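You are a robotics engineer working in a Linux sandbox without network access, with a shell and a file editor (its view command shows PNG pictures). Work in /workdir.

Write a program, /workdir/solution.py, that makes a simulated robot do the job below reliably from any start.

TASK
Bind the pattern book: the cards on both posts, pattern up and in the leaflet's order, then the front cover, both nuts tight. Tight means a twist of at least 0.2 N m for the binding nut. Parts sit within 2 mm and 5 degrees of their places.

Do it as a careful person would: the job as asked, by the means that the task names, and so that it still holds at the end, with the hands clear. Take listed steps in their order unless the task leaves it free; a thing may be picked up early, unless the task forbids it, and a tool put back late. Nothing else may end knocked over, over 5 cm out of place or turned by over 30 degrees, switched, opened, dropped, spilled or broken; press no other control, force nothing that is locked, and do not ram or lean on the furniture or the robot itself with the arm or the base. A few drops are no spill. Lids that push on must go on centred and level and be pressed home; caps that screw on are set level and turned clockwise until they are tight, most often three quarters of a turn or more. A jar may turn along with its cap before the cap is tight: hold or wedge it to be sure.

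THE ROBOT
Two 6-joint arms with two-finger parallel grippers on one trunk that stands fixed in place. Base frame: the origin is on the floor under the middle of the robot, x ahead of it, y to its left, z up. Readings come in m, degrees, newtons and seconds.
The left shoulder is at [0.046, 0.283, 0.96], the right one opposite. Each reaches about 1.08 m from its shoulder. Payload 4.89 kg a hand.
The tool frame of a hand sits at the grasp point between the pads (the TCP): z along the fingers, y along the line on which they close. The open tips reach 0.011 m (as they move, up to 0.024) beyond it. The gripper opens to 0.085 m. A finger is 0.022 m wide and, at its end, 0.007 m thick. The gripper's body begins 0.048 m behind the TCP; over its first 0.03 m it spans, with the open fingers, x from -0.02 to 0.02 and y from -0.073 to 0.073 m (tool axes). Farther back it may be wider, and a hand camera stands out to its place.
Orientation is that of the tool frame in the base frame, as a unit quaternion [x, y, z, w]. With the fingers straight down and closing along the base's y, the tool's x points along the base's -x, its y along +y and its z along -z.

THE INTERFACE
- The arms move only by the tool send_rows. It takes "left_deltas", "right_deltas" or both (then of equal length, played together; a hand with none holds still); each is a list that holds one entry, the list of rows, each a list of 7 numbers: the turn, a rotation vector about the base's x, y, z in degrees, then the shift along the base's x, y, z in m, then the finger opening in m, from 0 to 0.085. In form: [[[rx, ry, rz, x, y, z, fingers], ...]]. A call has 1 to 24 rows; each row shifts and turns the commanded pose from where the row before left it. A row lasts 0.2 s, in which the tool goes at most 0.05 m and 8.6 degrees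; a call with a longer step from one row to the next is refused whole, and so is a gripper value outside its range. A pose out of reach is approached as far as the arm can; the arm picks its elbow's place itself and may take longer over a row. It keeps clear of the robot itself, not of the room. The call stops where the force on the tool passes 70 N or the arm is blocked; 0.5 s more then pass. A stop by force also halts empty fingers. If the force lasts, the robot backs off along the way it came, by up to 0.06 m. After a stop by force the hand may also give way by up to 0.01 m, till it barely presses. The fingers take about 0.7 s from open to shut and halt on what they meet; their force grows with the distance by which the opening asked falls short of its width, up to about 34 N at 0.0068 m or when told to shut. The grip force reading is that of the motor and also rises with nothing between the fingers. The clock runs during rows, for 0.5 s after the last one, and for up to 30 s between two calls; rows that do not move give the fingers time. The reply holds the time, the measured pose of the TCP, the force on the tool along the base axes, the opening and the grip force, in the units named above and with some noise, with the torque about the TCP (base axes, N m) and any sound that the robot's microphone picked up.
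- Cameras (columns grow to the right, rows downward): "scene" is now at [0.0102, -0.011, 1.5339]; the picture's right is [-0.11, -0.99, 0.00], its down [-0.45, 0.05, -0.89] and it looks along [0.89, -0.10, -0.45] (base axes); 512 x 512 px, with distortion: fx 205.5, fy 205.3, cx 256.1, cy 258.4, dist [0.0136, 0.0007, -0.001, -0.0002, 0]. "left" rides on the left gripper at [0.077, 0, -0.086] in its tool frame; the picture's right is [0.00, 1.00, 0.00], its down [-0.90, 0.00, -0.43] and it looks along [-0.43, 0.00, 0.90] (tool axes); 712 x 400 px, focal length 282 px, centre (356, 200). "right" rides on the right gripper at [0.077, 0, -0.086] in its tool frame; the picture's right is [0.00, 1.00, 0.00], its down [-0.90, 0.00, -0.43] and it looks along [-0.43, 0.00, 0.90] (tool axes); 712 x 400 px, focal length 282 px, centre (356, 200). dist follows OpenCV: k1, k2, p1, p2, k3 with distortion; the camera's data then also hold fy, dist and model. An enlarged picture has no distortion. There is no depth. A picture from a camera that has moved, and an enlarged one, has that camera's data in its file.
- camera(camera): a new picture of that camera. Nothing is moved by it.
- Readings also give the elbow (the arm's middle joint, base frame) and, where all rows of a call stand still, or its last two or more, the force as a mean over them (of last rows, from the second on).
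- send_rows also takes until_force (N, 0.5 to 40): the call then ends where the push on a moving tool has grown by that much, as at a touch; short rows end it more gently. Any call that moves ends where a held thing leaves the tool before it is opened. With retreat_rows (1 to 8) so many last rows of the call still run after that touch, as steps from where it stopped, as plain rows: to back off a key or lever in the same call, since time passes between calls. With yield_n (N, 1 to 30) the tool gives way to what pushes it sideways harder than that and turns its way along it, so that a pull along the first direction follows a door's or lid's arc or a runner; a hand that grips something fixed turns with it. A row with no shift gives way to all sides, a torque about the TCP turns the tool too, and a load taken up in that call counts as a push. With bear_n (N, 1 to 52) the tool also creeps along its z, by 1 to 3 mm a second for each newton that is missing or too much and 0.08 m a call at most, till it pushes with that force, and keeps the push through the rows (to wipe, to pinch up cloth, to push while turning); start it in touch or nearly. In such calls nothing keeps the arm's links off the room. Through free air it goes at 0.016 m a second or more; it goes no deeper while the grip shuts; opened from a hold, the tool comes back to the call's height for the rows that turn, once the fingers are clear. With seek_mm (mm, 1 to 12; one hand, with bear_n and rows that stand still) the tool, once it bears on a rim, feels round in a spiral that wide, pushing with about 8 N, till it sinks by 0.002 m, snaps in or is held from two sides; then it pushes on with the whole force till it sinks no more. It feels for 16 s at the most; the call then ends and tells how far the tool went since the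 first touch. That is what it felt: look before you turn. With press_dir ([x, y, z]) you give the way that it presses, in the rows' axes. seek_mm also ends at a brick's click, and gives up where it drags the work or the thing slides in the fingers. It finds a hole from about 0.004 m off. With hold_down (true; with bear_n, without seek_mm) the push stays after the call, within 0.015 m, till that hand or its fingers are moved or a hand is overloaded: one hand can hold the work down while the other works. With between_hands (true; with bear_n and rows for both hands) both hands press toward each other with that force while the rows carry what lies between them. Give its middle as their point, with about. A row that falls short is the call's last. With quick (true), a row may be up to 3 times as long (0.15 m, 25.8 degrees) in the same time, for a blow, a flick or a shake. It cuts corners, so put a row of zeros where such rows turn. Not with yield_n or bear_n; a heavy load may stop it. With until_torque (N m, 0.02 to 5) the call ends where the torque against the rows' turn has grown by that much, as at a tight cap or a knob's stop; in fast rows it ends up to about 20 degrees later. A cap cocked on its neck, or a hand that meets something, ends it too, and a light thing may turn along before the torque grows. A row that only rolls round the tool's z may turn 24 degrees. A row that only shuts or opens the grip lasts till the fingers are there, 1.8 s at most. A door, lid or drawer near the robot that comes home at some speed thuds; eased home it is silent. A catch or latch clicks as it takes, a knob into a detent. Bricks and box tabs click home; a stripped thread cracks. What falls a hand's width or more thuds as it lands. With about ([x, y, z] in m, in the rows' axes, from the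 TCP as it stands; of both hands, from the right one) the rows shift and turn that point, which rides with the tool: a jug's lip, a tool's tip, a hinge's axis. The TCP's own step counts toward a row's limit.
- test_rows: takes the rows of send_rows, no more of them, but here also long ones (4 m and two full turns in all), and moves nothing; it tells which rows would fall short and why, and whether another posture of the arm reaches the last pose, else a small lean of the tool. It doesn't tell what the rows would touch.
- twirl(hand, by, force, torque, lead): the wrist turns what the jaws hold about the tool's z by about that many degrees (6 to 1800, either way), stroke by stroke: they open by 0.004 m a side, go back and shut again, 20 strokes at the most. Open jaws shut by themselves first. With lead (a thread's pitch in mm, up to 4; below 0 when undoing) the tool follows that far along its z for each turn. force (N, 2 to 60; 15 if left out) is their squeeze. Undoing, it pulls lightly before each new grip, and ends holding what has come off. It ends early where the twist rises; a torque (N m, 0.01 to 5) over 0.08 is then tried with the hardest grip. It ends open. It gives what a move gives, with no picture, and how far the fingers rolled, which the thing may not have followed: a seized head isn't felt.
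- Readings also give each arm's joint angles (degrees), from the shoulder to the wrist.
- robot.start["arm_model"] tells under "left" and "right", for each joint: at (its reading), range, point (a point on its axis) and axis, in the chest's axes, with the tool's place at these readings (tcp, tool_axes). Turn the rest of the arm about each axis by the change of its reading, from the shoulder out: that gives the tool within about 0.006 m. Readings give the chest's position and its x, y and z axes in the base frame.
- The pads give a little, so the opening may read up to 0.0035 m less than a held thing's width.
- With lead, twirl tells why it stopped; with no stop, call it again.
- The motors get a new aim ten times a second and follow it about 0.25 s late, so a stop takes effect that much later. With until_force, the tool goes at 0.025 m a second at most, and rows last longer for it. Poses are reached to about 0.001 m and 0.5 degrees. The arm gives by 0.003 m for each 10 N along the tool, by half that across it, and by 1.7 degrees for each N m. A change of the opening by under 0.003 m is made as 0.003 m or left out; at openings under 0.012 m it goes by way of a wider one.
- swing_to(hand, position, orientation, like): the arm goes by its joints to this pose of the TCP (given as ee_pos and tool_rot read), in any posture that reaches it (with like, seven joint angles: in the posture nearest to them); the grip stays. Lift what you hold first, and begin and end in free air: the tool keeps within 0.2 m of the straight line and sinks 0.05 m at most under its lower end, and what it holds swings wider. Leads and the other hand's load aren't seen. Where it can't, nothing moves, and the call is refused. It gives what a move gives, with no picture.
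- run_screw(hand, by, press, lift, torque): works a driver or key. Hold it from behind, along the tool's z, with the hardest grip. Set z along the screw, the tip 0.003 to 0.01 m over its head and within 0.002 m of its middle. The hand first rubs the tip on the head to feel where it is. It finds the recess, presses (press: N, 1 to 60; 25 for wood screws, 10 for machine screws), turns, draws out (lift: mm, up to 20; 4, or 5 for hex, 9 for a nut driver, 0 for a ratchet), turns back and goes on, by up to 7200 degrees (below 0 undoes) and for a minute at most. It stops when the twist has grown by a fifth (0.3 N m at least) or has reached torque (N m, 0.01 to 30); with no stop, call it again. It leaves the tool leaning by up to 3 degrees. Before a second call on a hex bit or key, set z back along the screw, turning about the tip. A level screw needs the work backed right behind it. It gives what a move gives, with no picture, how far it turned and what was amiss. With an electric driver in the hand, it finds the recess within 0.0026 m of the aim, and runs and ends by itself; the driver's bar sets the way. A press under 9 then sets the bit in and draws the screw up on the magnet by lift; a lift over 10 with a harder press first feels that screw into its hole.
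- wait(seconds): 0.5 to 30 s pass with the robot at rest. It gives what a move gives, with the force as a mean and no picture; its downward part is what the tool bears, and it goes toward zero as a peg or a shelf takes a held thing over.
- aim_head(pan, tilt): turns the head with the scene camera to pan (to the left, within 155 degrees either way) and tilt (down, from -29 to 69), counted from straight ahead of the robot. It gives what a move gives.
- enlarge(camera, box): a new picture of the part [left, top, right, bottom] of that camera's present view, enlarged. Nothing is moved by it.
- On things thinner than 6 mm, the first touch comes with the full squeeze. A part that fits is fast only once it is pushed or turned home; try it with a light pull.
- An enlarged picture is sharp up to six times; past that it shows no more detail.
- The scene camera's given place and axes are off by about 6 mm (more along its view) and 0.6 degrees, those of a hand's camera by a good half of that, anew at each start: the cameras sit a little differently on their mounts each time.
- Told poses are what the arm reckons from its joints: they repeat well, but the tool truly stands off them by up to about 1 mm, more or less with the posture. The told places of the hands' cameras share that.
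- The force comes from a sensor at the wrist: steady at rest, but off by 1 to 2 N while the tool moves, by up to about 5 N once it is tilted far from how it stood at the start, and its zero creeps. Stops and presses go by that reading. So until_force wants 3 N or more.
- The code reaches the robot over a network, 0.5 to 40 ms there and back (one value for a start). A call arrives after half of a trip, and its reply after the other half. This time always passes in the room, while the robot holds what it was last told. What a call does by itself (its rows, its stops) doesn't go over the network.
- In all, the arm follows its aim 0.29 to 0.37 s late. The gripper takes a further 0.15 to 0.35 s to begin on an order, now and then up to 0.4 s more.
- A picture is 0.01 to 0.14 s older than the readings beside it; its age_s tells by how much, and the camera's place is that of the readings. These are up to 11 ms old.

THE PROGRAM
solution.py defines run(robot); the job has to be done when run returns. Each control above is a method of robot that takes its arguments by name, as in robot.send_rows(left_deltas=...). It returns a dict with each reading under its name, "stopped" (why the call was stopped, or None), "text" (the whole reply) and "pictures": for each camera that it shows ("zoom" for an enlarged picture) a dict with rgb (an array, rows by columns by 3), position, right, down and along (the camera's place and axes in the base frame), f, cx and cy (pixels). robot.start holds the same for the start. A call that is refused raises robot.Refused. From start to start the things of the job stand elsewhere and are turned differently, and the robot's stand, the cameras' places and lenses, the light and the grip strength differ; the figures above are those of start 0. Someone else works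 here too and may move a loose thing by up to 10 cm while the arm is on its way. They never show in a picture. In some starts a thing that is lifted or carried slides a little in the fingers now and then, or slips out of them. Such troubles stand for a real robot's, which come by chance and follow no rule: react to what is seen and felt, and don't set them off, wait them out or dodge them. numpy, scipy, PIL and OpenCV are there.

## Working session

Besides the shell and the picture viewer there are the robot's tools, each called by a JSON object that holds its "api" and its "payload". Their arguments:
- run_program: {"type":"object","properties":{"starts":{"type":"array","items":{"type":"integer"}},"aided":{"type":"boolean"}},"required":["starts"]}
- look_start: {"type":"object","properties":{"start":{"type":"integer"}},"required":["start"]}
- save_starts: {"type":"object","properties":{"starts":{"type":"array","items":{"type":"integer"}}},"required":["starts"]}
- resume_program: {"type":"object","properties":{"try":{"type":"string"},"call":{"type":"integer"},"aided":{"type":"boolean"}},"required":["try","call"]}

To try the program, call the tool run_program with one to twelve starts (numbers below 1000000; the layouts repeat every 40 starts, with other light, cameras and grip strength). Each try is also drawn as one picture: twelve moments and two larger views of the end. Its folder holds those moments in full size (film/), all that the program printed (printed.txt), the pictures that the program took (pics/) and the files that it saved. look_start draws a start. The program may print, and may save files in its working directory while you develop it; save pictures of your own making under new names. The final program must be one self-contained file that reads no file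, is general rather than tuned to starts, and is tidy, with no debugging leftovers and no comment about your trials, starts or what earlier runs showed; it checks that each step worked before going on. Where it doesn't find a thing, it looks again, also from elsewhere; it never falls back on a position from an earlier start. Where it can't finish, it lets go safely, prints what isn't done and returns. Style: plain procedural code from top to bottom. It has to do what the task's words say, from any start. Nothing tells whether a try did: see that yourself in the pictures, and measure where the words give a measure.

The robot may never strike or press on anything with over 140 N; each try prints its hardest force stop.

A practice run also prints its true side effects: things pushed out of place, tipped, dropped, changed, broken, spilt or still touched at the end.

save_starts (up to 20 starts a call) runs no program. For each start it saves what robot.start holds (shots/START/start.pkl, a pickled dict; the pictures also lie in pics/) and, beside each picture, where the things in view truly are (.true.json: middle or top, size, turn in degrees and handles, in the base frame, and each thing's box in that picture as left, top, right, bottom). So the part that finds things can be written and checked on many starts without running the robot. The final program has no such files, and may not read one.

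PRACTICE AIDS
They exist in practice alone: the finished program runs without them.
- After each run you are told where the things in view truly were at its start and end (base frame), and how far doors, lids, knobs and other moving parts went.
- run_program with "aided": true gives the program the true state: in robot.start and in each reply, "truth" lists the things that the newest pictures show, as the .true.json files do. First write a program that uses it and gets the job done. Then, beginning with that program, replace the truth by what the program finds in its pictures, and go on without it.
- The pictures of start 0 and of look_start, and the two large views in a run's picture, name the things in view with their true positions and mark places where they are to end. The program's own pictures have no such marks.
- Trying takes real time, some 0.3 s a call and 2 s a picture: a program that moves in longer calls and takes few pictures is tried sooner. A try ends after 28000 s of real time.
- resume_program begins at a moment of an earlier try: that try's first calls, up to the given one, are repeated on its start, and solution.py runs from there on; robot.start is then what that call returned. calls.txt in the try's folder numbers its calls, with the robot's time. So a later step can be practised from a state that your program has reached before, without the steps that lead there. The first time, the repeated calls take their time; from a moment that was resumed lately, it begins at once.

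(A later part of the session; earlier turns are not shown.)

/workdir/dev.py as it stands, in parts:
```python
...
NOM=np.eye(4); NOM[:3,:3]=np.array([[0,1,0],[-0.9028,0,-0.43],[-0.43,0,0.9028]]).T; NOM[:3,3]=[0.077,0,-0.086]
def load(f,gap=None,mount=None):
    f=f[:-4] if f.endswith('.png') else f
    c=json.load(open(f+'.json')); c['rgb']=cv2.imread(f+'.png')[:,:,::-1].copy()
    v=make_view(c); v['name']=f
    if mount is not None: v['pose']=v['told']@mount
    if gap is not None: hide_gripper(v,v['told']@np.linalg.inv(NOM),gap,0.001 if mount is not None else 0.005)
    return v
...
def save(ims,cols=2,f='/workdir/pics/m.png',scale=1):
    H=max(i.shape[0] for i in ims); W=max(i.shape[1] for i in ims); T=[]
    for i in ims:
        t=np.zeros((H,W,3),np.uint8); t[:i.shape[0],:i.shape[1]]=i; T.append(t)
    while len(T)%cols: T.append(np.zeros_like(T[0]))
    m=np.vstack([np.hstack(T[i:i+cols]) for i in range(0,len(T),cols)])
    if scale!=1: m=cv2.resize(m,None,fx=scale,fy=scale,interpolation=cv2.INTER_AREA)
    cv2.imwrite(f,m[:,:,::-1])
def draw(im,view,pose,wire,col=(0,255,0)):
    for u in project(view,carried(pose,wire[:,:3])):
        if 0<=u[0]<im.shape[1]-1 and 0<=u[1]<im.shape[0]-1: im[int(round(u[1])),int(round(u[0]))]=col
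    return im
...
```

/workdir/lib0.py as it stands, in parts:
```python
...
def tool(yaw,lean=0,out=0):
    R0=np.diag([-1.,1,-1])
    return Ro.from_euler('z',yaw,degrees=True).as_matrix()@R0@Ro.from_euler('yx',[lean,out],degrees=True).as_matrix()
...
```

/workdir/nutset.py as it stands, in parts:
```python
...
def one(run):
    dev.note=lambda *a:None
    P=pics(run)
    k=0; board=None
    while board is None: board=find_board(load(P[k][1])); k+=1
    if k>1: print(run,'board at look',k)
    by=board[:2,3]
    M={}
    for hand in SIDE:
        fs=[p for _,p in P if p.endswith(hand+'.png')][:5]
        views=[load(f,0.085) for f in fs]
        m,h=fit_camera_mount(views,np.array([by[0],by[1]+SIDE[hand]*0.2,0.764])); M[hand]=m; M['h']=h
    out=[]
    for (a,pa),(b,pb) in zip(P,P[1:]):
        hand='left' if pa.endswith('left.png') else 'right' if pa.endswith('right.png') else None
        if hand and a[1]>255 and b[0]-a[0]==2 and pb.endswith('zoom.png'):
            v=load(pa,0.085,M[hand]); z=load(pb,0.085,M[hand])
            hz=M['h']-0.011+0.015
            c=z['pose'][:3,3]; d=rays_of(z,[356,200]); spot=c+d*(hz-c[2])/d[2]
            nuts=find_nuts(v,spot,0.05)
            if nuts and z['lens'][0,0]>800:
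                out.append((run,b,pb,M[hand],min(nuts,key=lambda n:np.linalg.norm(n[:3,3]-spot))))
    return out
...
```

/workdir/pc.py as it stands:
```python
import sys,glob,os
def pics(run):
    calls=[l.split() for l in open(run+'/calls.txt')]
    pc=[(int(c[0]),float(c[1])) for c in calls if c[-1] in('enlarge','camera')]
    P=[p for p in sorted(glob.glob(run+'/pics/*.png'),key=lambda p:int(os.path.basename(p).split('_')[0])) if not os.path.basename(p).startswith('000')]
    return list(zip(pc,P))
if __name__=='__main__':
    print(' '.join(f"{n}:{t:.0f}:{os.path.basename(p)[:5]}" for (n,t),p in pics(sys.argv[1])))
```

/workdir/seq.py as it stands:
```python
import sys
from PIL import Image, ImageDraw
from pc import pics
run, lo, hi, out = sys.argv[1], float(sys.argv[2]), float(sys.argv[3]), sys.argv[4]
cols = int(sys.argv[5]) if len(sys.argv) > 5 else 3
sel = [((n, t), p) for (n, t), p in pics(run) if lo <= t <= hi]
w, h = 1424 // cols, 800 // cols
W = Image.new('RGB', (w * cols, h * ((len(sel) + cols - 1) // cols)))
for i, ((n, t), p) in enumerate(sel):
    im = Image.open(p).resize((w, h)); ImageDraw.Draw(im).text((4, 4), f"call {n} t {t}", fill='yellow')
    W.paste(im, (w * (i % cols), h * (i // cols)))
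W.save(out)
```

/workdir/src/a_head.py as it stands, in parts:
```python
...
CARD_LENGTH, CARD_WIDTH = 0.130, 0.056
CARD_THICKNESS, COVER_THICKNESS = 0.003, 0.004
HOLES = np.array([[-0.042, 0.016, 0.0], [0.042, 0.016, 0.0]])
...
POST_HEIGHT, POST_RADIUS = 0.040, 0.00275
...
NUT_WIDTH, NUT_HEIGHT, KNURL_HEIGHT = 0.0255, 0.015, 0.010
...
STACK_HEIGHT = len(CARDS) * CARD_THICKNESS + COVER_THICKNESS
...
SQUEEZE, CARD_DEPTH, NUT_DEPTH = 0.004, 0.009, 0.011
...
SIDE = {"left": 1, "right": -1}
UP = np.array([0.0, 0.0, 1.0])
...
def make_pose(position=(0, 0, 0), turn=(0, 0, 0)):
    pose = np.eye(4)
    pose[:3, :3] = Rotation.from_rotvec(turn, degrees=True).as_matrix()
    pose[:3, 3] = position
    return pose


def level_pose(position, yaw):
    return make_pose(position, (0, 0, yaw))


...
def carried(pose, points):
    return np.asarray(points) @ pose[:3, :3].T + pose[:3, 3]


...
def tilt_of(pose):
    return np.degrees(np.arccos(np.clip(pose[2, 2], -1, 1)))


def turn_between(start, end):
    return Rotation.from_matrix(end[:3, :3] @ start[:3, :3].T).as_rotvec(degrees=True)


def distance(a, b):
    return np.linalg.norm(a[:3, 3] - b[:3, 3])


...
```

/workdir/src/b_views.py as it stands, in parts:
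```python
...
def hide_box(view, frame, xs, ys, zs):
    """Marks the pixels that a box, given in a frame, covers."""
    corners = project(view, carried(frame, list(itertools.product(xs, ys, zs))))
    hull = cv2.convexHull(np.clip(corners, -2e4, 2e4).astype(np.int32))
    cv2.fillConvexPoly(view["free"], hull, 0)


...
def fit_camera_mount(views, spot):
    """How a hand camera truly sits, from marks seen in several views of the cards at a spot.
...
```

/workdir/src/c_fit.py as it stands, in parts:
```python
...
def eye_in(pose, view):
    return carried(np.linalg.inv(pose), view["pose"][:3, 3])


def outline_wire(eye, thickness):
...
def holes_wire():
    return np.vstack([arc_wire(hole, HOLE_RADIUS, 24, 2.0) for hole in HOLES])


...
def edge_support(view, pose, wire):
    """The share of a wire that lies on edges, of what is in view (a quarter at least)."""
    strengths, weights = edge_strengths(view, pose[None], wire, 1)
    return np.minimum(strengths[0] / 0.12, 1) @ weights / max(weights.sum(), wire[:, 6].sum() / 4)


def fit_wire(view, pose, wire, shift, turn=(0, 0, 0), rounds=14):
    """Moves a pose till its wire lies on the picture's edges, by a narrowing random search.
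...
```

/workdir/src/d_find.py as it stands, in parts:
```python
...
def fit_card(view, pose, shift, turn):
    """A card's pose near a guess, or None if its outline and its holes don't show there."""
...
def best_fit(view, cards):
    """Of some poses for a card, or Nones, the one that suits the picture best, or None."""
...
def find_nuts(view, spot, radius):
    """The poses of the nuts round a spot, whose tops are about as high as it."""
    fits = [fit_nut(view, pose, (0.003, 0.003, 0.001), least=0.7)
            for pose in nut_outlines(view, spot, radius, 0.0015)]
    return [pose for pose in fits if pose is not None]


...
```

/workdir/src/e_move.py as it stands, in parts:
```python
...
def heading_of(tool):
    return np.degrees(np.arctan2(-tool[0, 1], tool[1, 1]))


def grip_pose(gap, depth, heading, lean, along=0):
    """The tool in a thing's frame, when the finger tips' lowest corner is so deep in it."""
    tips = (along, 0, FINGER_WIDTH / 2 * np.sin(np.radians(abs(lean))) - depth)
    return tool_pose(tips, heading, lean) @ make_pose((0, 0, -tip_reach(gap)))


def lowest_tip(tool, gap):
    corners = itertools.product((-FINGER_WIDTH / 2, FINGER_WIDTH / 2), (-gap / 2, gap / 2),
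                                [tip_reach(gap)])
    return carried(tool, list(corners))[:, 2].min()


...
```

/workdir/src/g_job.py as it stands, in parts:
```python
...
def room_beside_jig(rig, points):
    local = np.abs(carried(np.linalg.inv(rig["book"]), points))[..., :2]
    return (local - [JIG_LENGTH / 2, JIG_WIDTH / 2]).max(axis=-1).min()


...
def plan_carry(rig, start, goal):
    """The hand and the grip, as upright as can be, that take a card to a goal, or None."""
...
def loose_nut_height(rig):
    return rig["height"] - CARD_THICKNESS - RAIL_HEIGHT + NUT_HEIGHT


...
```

```bash
cd /workdir && cat > t21.py <<'EOF'
import sys,pickle,dev
from dev import *
from pc import pics
from multiprocessing import Pool
dev.note=lambda *a:None
def held_set(run):
    P=[p for _,p in pics(run)]
    mounts={}
    for h in SIDE:
        vs=[load(p,0.085) for p in P if p.endswith(h+'.png')][:5]
        v=vs[3]; c=v['told'][:3,3]; ray=v['told'][:3,:3]@NOM[:3,:3].T@np.array([-0.26,0,0.966]); spot=c+ray*(0.764-c[2])/ray[2]
        spot[1]-=SIDE[h]*0.07
        fit=fit_camera_mount(vs,spot); mounts[h]=fit[0] if fit else np.eye(4)
    out=[]
    for (n,t),p in pics(run):
        if not p.endswith('zoom.png') or n<30: continue
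        v=load(p); tool=v['told']@np.linalg.inv(NOM)
        if not 0.808<lowest_tip(tool,CARD_WIDTH)<0.822 or abs(abs(heading_of(tool))-90)>3: continue
        lean=np.degrees(np.arcsin((level_pose(0,-heading_of(tool))@tool)[0,2]))
        best=None
        for h in SIDE:
            v=load(p,0.056,mounts[h])
            for lean5 in {round(lean/5)*5,-round(lean/5)*5}:
              for along in (0,-0.01,0.01,-0.02,0.02):
                g=tool@np.linalg.inv(grip_pose(CARD_WIDTH,CARD_DEPTH,0 if heading_of(tool)<0 else 180,lean5,along))
                if tilt_of(g)>4: continue
                o=outline_wire(eye_in(g,v),CARD_THICKNESS); q=fit_wire(v,g,o,(0.002,0.0007,0.003),(2,3,1),rounds=6)
                s=edge_support(v,q,o)-20*distance(q,g)
                if best is None or s>best[0]: best=(s,h,g,lean5,along)
        if best and best[0]>0.5: out.append((run,n,p,mounts[best[1]],best[2],best[3],best[4]))
    return out
if __name__=='__main__':
    with Pool(os.cpu_count()) as pool: R=sum(pool.map(held_set,sorted(glob.glob('runs/041_*'))),[])
    pickle.dump(R,open('held.pkl','wb')); print(len(R))
EOF
nproc; OMP_NUM_THREADS=1 OPENBLAS_NUM_THREADS=1 timeout 560 python3 t21.py
cat > t22.py <<'EOF'
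import sys,pickle,dev
from dev import *
L=[]; dev.note=lambda *a:L.append(a)
rows=[]
for run,n,p,m,g,lean,along in pickle.load(open('held.pkl','rb')):
    v=load(p,0.056,m); L.clear()
    c=fit_card(v,g,(0.002,0.0007,0.003),(2,3,1))
    rows.append((float(L[-1][-1])+float(L[-1][-2]),run[-3:],n,lean,along,L[-1][-2:],c is not None))
for r in sorted(rows)[:25]: print(r[1:])
print(len(rows))
EOF
python3 t22.py
```

```text
2
100
('280', 141, 20, 0, (np.float64(0.91), np.float64(0.77)), True)
('295', 237, 25, -0.01, (np.float64(0.79), np.float64(0.89)), True)
('295', 205, 25, -0.02, (np.float64(0.83), np.float64(0.87)), True)
('280', 188, 10, 0.01, (np.float64(0.95), np.float64(0.78)), True)
('295', 221, 25, -0.01, (np.float64(0.82), np.float64(0.91)), True)
('280', 181, 10, 0.01, (np.float64(0.93), np.float64(0.85)), True)
('280', 99, 15, 0.01, (np.float64(0.98), np.float64(0.81)), True)
('300', 195, 0, 0, (np.float64(0.95), np.float64(0.84)), True)
('280', 41, 10, 0.01, (np.float64(0.93), np.float64(0.88)), True)
('280', 61, 20, 0, (np.float64(0.94), np.float64(0.88)), True)
('280', 160, 20, 0, (np.float64(0.95), np.float64(0.87)), True)
('284', 42, 0, 0, (np.float64(0.96), np.float64(0.86)), True)
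('284', 160, 0, 0, (np.float64(0.98), np.float64(0.86)), True)
('290', 42, 0, 0, (np.float64(0.98), np.float64(0.86)), True)
('297', 140, 0, 0, (np.float64(0.95), np.float64(0.89)), True)
('298', 186, 0, 0, (np.float64(0.96), np.float64(0.88)), True)
('298', 165, 0, 0, (np.float64(0.89), np.float64(0.96)), True)
('289', 42, 0, 0, (np.float64(0.99), np.float64(0.87)), True)
('290', 165, 0, 0, (np.float64(0.97), np.float64(0.89)), True)
('290', 184, 0, 0, (np.float64(0.94), np.float64(0.92)), True)
('295', 187, 0, 0, (np.float64(0.97), np.float64(0.89)), True)
('282', 42, 0, 0, (np.float64(0.98), np.float64(0.89)), True)
('284', 179, 0, 0, (np.float64(0.96), np.float64(0.91)), True)
('286', 53, 0, 0, (np.float64(0.99), np.float64(0.88)), True)
('287', 159, 0, 0, (np.float64(0.97), np.float64(0.9)), True)
100
```

```bash
cd /workdir && cat > t23.py <<'EOF'
import sys,pickle,dev
from dev import *
L=[]; dev.note=lambda *a:L.append(a)
rig={"height":0.764,"book":level_pose((0.901,0.13,0.765),-90)}
hand,grip=plan_carry(rig,level_pose((0.831,-0.195,0.765),-90),level_pose((0.901,0.13,0.79),-90))
print(hand,grip[:3,3],180-tilt_of(grip))
ims=[]
for run,n,p,m,g,lean,along in pickle.load(open('held.pkl','rb')):
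    if run[-3:]!='295' or n not in (205,221,237): continue
    v=load(p,0.056,m); tool=v['told']@np.linalg.inv(NOM); guess=tool@np.linalg.inv(grip)
    print(n,'guess',guess[:3,3],tilt_of(guess).round(1))
    im=v['rgb'].copy(); im=np.clip(im*2.0,0,255).astype(np.uint8)
    draw(im,v,guess,np.vstack([outline_wire(eye_in(guess,v),0.003),holes_wire()]),(0,0,255))
    for name,gg,sh,tu in (('narrow',guess,(0.002,0.0007,0.003),(2,3,1)),('wide',guess,(0.006,0.001,0.006),(5,8,2)),('best',g,(0.002,0.0007,0.003),(2,3,1))):
        L.clear(); c=fit_card(v,gg,sh,tu); print('  ',name,L[-1][1:],None if c is None else ((np.linalg.inv(guess)@c)[:3,3]*1000).round(1), None if c is None else turn_between(np.eye(4),np.linalg.inv(guess)@c).round(1))
    draw(im,v,c,np.vstack([outline_wire(eye_in(c,v),0.003),holes_wire()]))
    ims.append(im)
save(ims,2)
EOF
python3 t23.py
```

```text
left [-0.0284  0.      0.0137] 24.99999999999997
205 guess [0.8814 0.1301 0.823 ] 0.0
   narrow (array([0.882 , 0.1302, 0.8245]), np.float64(-89.1), np.float64(0.4), np.float64(0.83), np.float64(0.87)) [-0.1  0.6  1.6] [ 0.4 -0.1  0.3]
   wide (array([0.8835, 0.1236, 0.8184]), np.float64(-89.0), np.float64(8.8), np.float64(0.56), np.float64(0.4)) None None
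   best (array([0.882 , 0.1302, 0.8245]), np.float64(-89.1), np.float64(0.4), np.float64(0.83), np.float64(0.87)) [-0.1  0.6  1.6] [ 0.4 -0.1  0.3]
221 guess [0.8814 0.1205 0.8225] 0.0
   narrow (array([0.8809, 0.1288, 0.8236]), np.float64(-89.2), np.float64(0.0), np.float64(0.82), np.float64(0.91)) [-8.3 -0.4  1.1] [-0.1 -0.3  0.2]
   wide (array([0.883 , 0.128 , 0.8169]), np.float64(-89.2), np.float64(5.5), np.float64(0.58), np.float64(0.11)) None None
   best (array([0.8809, 0.1289, 0.8236]), np.float64(-89.2), np.float64(0.0), np.float64(0.82), np.float64(0.91)) [-8.4 -0.4  1.1] [-0.  -0.3  0.2]
237 guess [0.8809 0.1211 0.8231] 0.0
   narrow (array([0.8813, 0.1313, 0.8248]), np.float64(-90.4), np.float64(0.6), np.float64(0.8), np.float64(0.89)) [-10.1   0.4   1.7] [ 0.2 -0.6 -0.5]
   wide (array([0.8823, 0.1252, 0.8188]), np.float64(-90.4), np.float64(12.2), np.float64(0.55), np.float64(0.42)) None None
   best (array([0.8813, 0.1314, 0.8249]), np.float64(-90.3), np.float64(0.6), np.float64(0.79), np.float64(0.89)) [-10.3   0.4   1.8] [ 0.3 -0.6 -0.5]
```

View /workdir/pics/m.png

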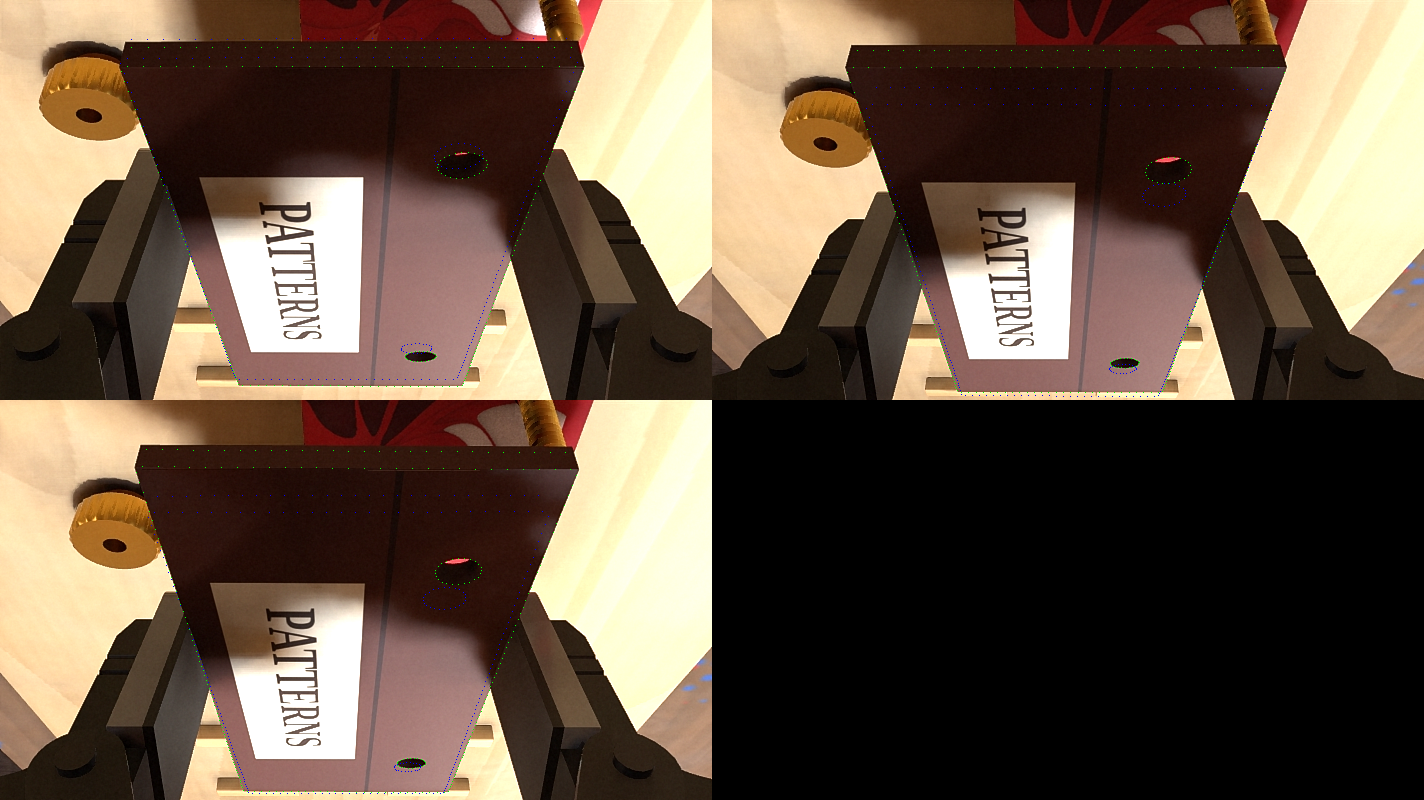

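```bash
cd /workdir && cat > t24.py <<'EOF'
import sys,pickle,dev
from dev import *
from pc import pics
L=[]; dev.note=lambda *a:L.append(a)
run='runs/041_start295'
P=[p for _,p in pics(run)]
vs=[load(p,0.085) for p in P if p.endswith('left.png')][:5]
fit=fit_camera_mount(vs,np.array([0.881,0.33,0.764])); mL=fit[0]
print('left mount',mL[:3,3]*1000,turn_between(np.eye(4),mL),fit[1])
rng=np.random.default_rng(1)
for run,n,p,m,g,lean,along in pickle.load(open('held.pkl','rb')):
    if run[-3:]!='295' or n not in (205,221,237): continue
    print(n,'used',m[:3,3]*1000)
    v=load(p,0.056,mL)
    for k in range(6):
        gg=g@make_pose(rng.normal(0,0.0004,3)*(k>0))
        L.clear(); c=fit_card(v,gg,(0.002,0.0007,0.003),(2,3,1)); print('  ',[np.round(x,4).tolist() for x in L[-1][1:]],c is not None)
EOF
python3 t24.py
```

```text
left mount [-2.0515 -1.022  -1.0237] [ 0.4147 -0.1548 -0.2041] 0.7607399631472467
205 used [-0.6878 -2.7776 -2.1262]
   [[0.8811, 0.1287, 0.824], -88.8, 0.4, 0.83, 0.87] True
   [[0.8811, 0.1287, 0.824], -88.8, 0.4, 0.83, 0.87] True
   [[0.8811, 0.1287, 0.824], -88.8, 0.4, 0.83, 0.87] True
   [[0.8811, 0.1287, 0.824], -88.8, 0.4, 0.83, 0.87] True
   [[0.8811, 0.1287, 0.824], -88.8, 0.4, 0.83, 0.87] True
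   [[0.8811, 0.1287, 0.824], -88.8, 0.4, 0.83, 0.87] True
221 used [-2.0143 -0.9497 -0.9848]
   [[0.8809, 0.1289, 0.8236], -89.2, 0.0, 0.82, 0.91] True
   [[0.8829, 0.1317, 0.819], -87.9, 2.7, 0.63, 0.12] False
   [[0.8809, 0.1289, 0.8236], -89.2, 0.0, 0.82, 0.91] True
   [[0.8809, 0.1289, 0.8236], -89.2, 0.0, 0.82, 0.91] True
   [[0.8809, 0.1289, 0.8236], -89.2, 0.0, 0.82, 0.91] True
   [[0.8825, 0.1289, 0.82], -87.0, 4.4, 0.49, 0.24] False
237 used [-0.6878 -2.7776 -2.1262]
   [[0.8804, 0.13, 0.8245], -90.1, 0.0, 0.8, 0.89] True
   [[0.8804, 0.1299, 0.8244], -90.1, 0.0, 0.8, 0.89] True
   [[0.8804, 0.13, 0.8245], -90.1, 0.0, 0.8, 0.89] True
   [[0.8804, 0.1299, 0.8244], -90.1, 0.0, 0.8, 0.89] True
   [[0.8832, 0.1307, 0.8186], -89.0, 2.4, 0.62, 0.07] False
   [[0.8827, 0.1289, 0.8177], -90.0, 5.5, 0.59, 0.11] False
```

```bash
cd /workdir && cat > t25.py <<'EOF'
import sys,pickle,dev
from dev import *
from multiprocessing import Pool
dev.note=lambda *a:None
def fit_both(view,pose,shift,turn,th=CARD_THICKNESS):
    o=outline_wire(eye_in(pose,view),th); w=np.vstack([o,holes_wire()])
    pose=fit_wire(view,pose,w,shift,turn,rounds=10)
    pose=fit_wire(view,pose,w,np.minimum(shift,0.001),np.minimum(turn,1),rounds=10)
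    s,h=edge_support(view,pose,o),edge_support(view,pose,holes_wire())
    return pose if s>.7 and h>.3 and s+h>1.25 else None
N=((0.002,0.0007,0.003),(2,3,1)); W=((0.006,0.001,0.006),(5,8,2)); S=((0.001,0.0005,0.001),(0.7,1,0.5)); Y=((0.003,0.0007,0.001),(0.7,6,0.7))
def one(e):
    run,n,p,m,g,lean,along=e
    v=load(p,0.056,m); ref=best_fit(v,[fit_card(v,g,*S),fit_card(v,g,*N),fit_both(v,g,*N)]); rng=np.random.default_rng(n)
    res=[]
    for k in range(6 if lean else 2):
        big=k%2
        d=np.array([0.001,0.0005,0.001,0.5,0.7,0.4])*([3,1,3,3,6,2] if big else 1)*rng.normal(size=6)
        gg=ref@make_pose(d[:3]-[0,0,0.001],d[3:])
        F={'N':fit_card(v,gg,*N),'W':fit_card(v,gg,*W),'S':fit_card(v,gg,*S),'Y':fit_card(v,gg,*Y),'bN':fit_both(v,gg,*N),'bW':fit_both(v,gg,*W)}
        C={'now':F['N'] if F['N'] is not None else F['W']}
        for c in ('S N W','S Y W','S N Y W','bN bW','S bN bW'): C[c]=best_fit(v,[F[x] for x in c.split()])
        C.update(F)
        err=lambda c:np.nan if c is None else np.abs(carried(c,HOLES)-carried(ref,HOLES))[:,:2].max()*1000
        res.append((run[-3:],n,lean,big,{k:err(c) for k,c in C.items()}))
    return res
if __name__=='__main__':
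    E=pickle.load(open('held.pkl','rb')); E=[e for i,e in enumerate(E) if e[5] or i%4==0]
    with Pool(2) as pool: R=sum(pool.map(one,E),[])
    for big in (0,1):
        r=[x for x in R if x[3]==big]; print('big',big,len(r))
        for k in r[0][4]:
            a=np.array([x[4][k] for x in r]); print(f"  {k:10s} none {np.isnan(a).sum():3d}  >0.5mm {(a>0.5).sum():3d} >1mm {(a>1).sum():3d}")
EOF
OMP_NUM_THREADS=1 OPENBLAS_NUM_THREADS=1 timeout 570 python3 t25.py
```

```text
big 0 82
  now        none   4  >0.5mm   0 >1mm   0
  S N W      none   0  >0.5mm   0 >1mm   0
  S Y W      none   0  >0.5mm   0 >1mm   0
  S N Y W    none   0  >0.5mm   0 >1mm   0
  bN bW      none   0  >0.5mm   0 >1mm   0
  S bN bW    none   0  >0.5mm   0 >1mm   0
  N          none   4  >0.5mm   0 >1mm   0
  W          none   9  >0.5mm   0 >1mm   0
  S          none   0  >0.5mm   0 >1mm   0
  Y          none   2  >0.5mm   0 >1mm   0
  bN         none   0  >0.5mm   0 >1mm   0
  bW         none   3  >0.5mm   3 >1mm   3
big 1 82
  now        none   3  >0.5mm   0 >1mm   0
  S N W      none   1  >0.5mm   0 >1mm   0
  S Y W      none   1  >0.5mm   0 >1mm   0
  S N Y W    none   1  >0.5mm   0 >1mm   0
  bN bW      none   0  >0.5mm   0 >1mm   0
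  S bN bW    none   0  >0.5mm   0 >1mm   0
  N          none   4  >0.5mm   0 >1mm   0
  W          none   9  >0.5mm   0 >1mm   0
  S          none   9  >0.5mm   3 >1mm   1
  Y          none   2  >0.5mm   3 >1mm   1
  bN         none   0  >0.5mm   0 >1mm   0
  bW         none   3  >0.5mm   3 >1mm   3
```

```bash
cd /workdir && cat > t26.py <<'EOF'
from t25 import *
def fit_th(view,pose,shift,turn,th):
    o=outline_wire(eye_in(pose,view),th); w=np.vstack([o,holes_wire()])
    pose=fit_wire(view,pose,o,shift,turn,rounds=10)
    pose=fit_wire(view,pose,w,np.minimum(shift,0.001),np.minimum(turn,1),rounds=10)
    s,h=edge_support(view,pose,o),edge_support(view,pose,holes_wire())
    return pose if s>.7 and h>.3 and s+h>1.25 else None
def one(e):
    run,n,p,m,g,lean,along=e
    v=load(p,0.056,m); ref=best_fit(v,[fit_card(v,g,*S),fit_card(v,g,*N),fit_both(v,g,*N)]); rng=np.random.default_rng(n+1)
    res=[]
    for k in range(30):
        big=k%2
        d=np.array([0.001,0.0005,0.001,0.5,0.7,0.4])*([3,1,3,3,6,2] if big else 1)*rng.normal(size=6)
        gg=ref@make_pose(d[:3]-[0,0,0.001],d[3:])
        F={'N':fit_card(v,gg,*N),'W':fit_card(v,gg,*W),'S':fit_card(v,gg,*S),'tN':fit_th(v,gg,*N,.004),'tW':fit_th(v,gg,*W,.004),'bN':fit_both(v,gg,*N),'bW':fit_both(v,gg,*W)}
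        C={}
        for c in ('N W','S N W','tN tW','S tN tW','bN W','bN bW'): C[c]=best_fit(v,[F[x] for x in c.split()])
        C.update(F)
        err=lambda c:np.nan if c is None else np.abs(carried(c,HOLES)-carried(ref,HOLES))[:,:2].max()*1000
        res.append((run[-3:],n,lean,big,{k:err(c) for k,c in C.items()}))
    return res
if __name__=='__main__':
    E=pickle.load(open('held.pkl','rb')); E=[e for e in E if e[0][-3:]=='295' and e[1]>200]
    with Pool(2) as pool: R=sum(pool.map(one,E),[])
    for big in (0,1):
        r=[x for x in R if x[3]==big]; print('big',big,len(r))
        for k in r[0][4]:
            a=np.array([x[4][k] for x in r]); print(f"  {k:10s} none {np.isnan(a).sum():3d}  >0.5mm {(a>0.5).sum():3d} >1mm {(a>1).sum():3d}")
EOF
OMP_NUM_THREADS=1 OPENBLAS_NUM_THREADS=1 timeout 570 python3 t26.py
```

```text
big 0 60
  N W        none  11  >0.5mm   0 >1mm   0
  S N W      none   0  >0.5mm   0 >1mm   0
  tN tW      none  12  >0.5mm   0 >1mm   0
  S tN tW    none   0  >0.5mm   0 >1mm   0
  bN W       none   0  >0.5mm   0 >1mm   0
  bN bW      none   0  >0.5mm   0 >1mm   0
  N          none  11  >0.5mm   0 >1mm   0
  W          none  45  >0.5mm   0 >1mm   0
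  S          none   0  >0.5mm   0 >1mm   0
  tN         none  12  >0.5mm   0 >1mm   0
  tW         none  45  >0.5mm   0 >1mm   0
  bN         none   0  >0.5mm   0 >1mm   0
  bW         none  11  >0.5mm   0 >1mm   0
big 1 60
  N W        none  16  >0.5mm   1 >1mm   0
  S N W      none   6  >0.5mm   2 >1mm   2
  tN tW      none  16  >0.5mm   0 >1mm   0
  S tN tW    none   7  >0.5mm   2 >1mm   2
  bN W       none   1  >0.5mm   0 >1mm   0
  bN bW      none   1  >0.5mm   0 >1mm   0
  N          none  16  >0.5mm   1 >1mm   0
  W          none  45  >0.5mm   0 >1mm   0
  S          none  13  >0.5mm   6 >1mm   4
  tN         none  16  >0.5mm   0 >1mm   0
  tW         none  45  >0.5mm   0 >1mm   0
  bN         none   1  >0.5mm   0 >1mm   0
  bW         none   9  >0.5mm   0 >1mm   0
```

```bash
cd /workdir && for s in 290 297 280; do python3 - <<EOF
from pc import pics
r='runs/041_start$s'
print($s,' '.join(f"{n}:{t:.0f}:{p.split('/')[-1][4]}" for (n,t),p in pics(r) if t>260))
EOF
done
```

```text
290 184:269:z 191:277:z 193:280:z 194:280:z 196:282:l 198:285:z 206:296:z 207:296:z 209:298:l 211:300:z 218:311:z 225:324:z 226:324:z 235:335:z 239:340:z 327:517:z 328:517:z 330:518:z 331:518:z 333:521:l 335:523:z 342:534:z 349:548:z 350:548:z 355:554:z 358:558:z 444:726:z 445:726:z
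297 166:270:z 169:278:z 171:281:r 178:292:z 185:300:z 188:308:z 189:308:z 191:310:l 193:314:z 200:324:z 208:339:z 209:339:z 215:347:z 218:351:z 303:516:z 304:516:z 306:517:z 307:518:z 309:520:l 311:523:z 319:535:z 320:535:z 322:538:l 324:541:z 331:551:z 339:566:z 340:566:z 345:573:z 351:580:z 457:770:z 458:770:z
280 172:264:z 174:267:r 181:278:z 188:286:z 196:296:z 199:304:z 200:304:z 202:307:l 204:310:z 211:320:z 218:332:z 219:332:z 224:337:z 229:342:z 406:609:z 407:609:z 410:617:z 411:617:z 413:619:r 415:622:z 418:625:z 419:625:z 421:627:r 423:630:z 430:640:z 438:652:z 439:653:z 445:660:z 449:665:z 597:888:z 598:888:z
```

```bash
cd /workdir && python3 seq.py runs/041_start290 281 301 /tmp/a.png 3 && python3 seq.py runs/041_start297 519 542 /tmp/b.png 3 && python3 seq.py runs/041_start280 618 631 /tmp/c.png 3 && python3 - <<'EOF'
from PIL import Image
I=[Image.open(f'/tmp/{x}.png') for x in 'abc']
W=Image.new('RGB',(I[0].width,sum(i.height for i in I))); y=0
for i in I: W.paste(i,(0,y)); y+=i.height
W.resize((W.width*3//4,W.height*3//4)).save('/tmp/s.png')
EOF
```

```text
(no output)
```

View /tmp/s.png

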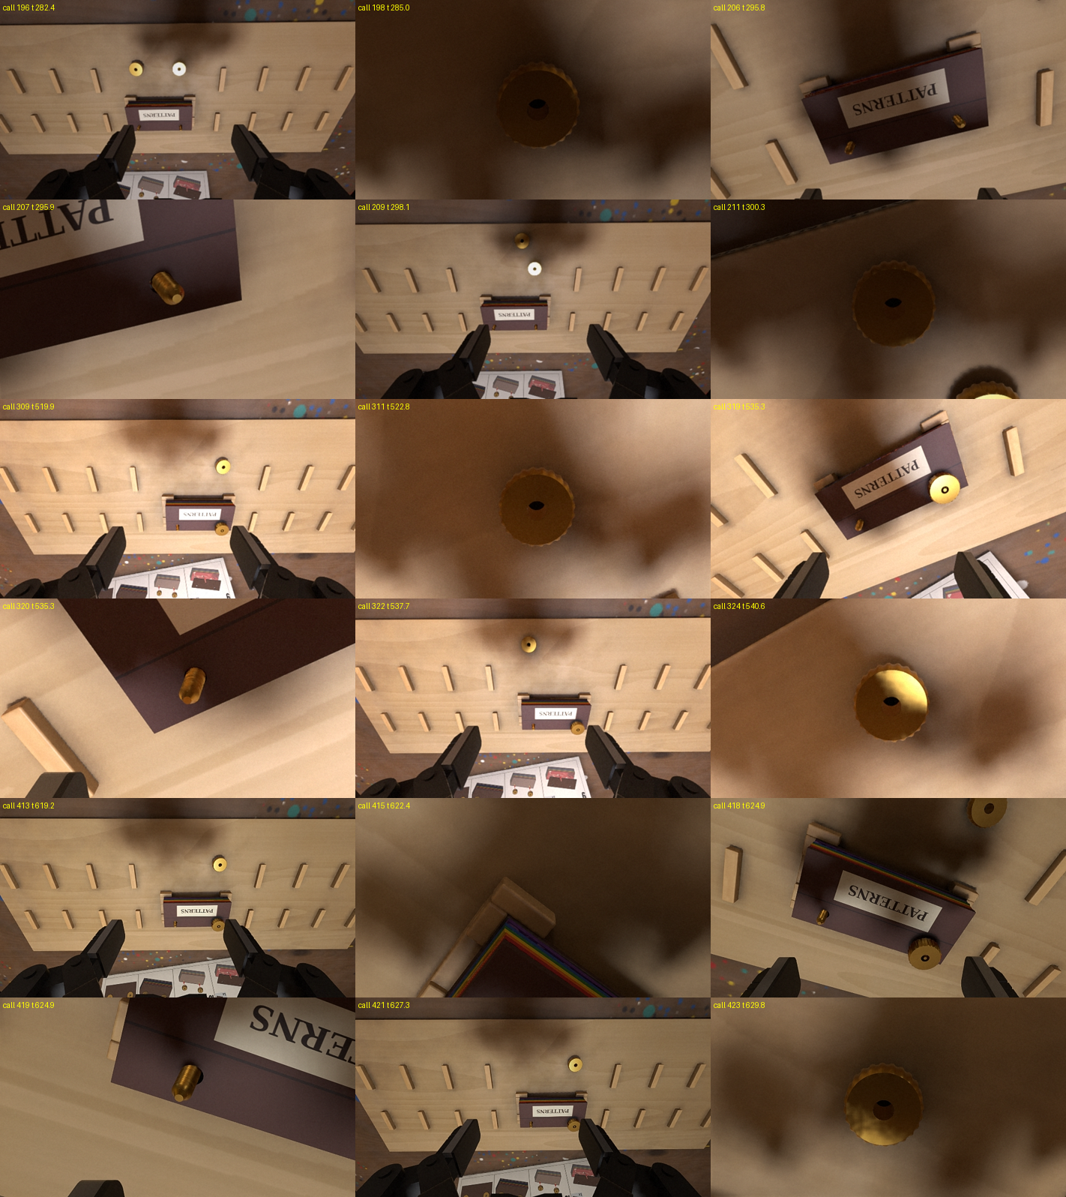

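```bash
cd /workdir && cat > t27.py <<'EOF'
import sys,pickle,dev
from dev import *
from pc import pics
L=[]; dev.note=lambda *a:L.append(a)
run='runs/041_start280'
P=dict((n,p) for (n,t),p in pics(run))
vs=[load(p,0.085) for p in P.values() if p.endswith('right.png')][:5]
m,h=fit_camera_mount(vs,np.array([0.881,-0.22,0.764])); print(h)
rig={"book":level_pose((0.901,-0.02,h+.001),-90),"height":h}
for n in (413,421):
    v=load(P[n],0.085,m); book=rig['book']
    hide_box(v, book @ make_pose(HOLES[0]), (-0.014, 0.014), (-0.014, 0.014),(STACK_HEIGHT, POST_HEIGHT))
    L.clear(); ob=find_nuts(v, book[:3, 3] + (STACK_HEIGHT + NUT_HEIGHT) * UP, 0.09)
    print(n,'on book',[(x[:3,3].round(3),round(room_beside_jig(rig,x[:3,3]),3)) for x in ob],[l[-2:] for l in L])
    hide_box(v, book, (-CARD_LENGTH / 2, CARD_LENGTH / 2), (-CARD_WIDTH / 2, CARD_WIDTH / 2),(0, STACK_HEIGHT))
    L.clear(); b=find_nuts(v,np.array([0.817,-0.062,loose_nut_height(rig)]),0.2)
    print(n,'board',[(x[:3,3].round(3),round(room_beside_jig(rig,x[:3,3]),3)) for x in b],[(l[1].round(3),*l[-2:]) for l in L])
EOF
python3 t27.py
```

```text
0.7656983657443442
413 on book [] [(np.float64(0.6), np.float64(0.36)), (np.float64(0.42), np.float64(0.46)), (np.float64(0.39), np.float64(0.46)), (np.float64(0.54), np.float64(0.72))]
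413 board [(array([0.807, 0.018, 0.769]), np.float64(0.054))] [(array([0.807, 0.018, 0.769]), np.float64(1.0), np.float64(1.0)), (array([0.736, 0.137, 0.77 ]), np.float64(0.17), np.float64(0.24)), (array([ 0.723, -0.093,  0.77 ]), np.float64(0.24), np.float64(0.08)), (array([ 0.868, -0.083,  0.77 ]), np.float64(0.72), np.float64(0.33))]
421 on book [] [(np.float64(0.55), np.float64(0.43)), (np.float64(0.54), np.float64(0.67)), (np.float64(0.41), np.float64(0.45))]
421 board [(array([0.808, 0.018, 0.769]), np.float64(0.053))] [(array([0.808, 0.018, 0.769]), np.float64(1.0), np.float64(1.0)), (array([ 0.722, -0.09 ,  0.77 ]), np.float64(0.22), np.float64(0.14)), (array([0.731, 0.14 , 0.77 ]), np.float64(0.2), np.float64(0.28)), (array([0.722, 0.143, 0.77 ]), np.float64(0.46), np.float64(0.28))]
```

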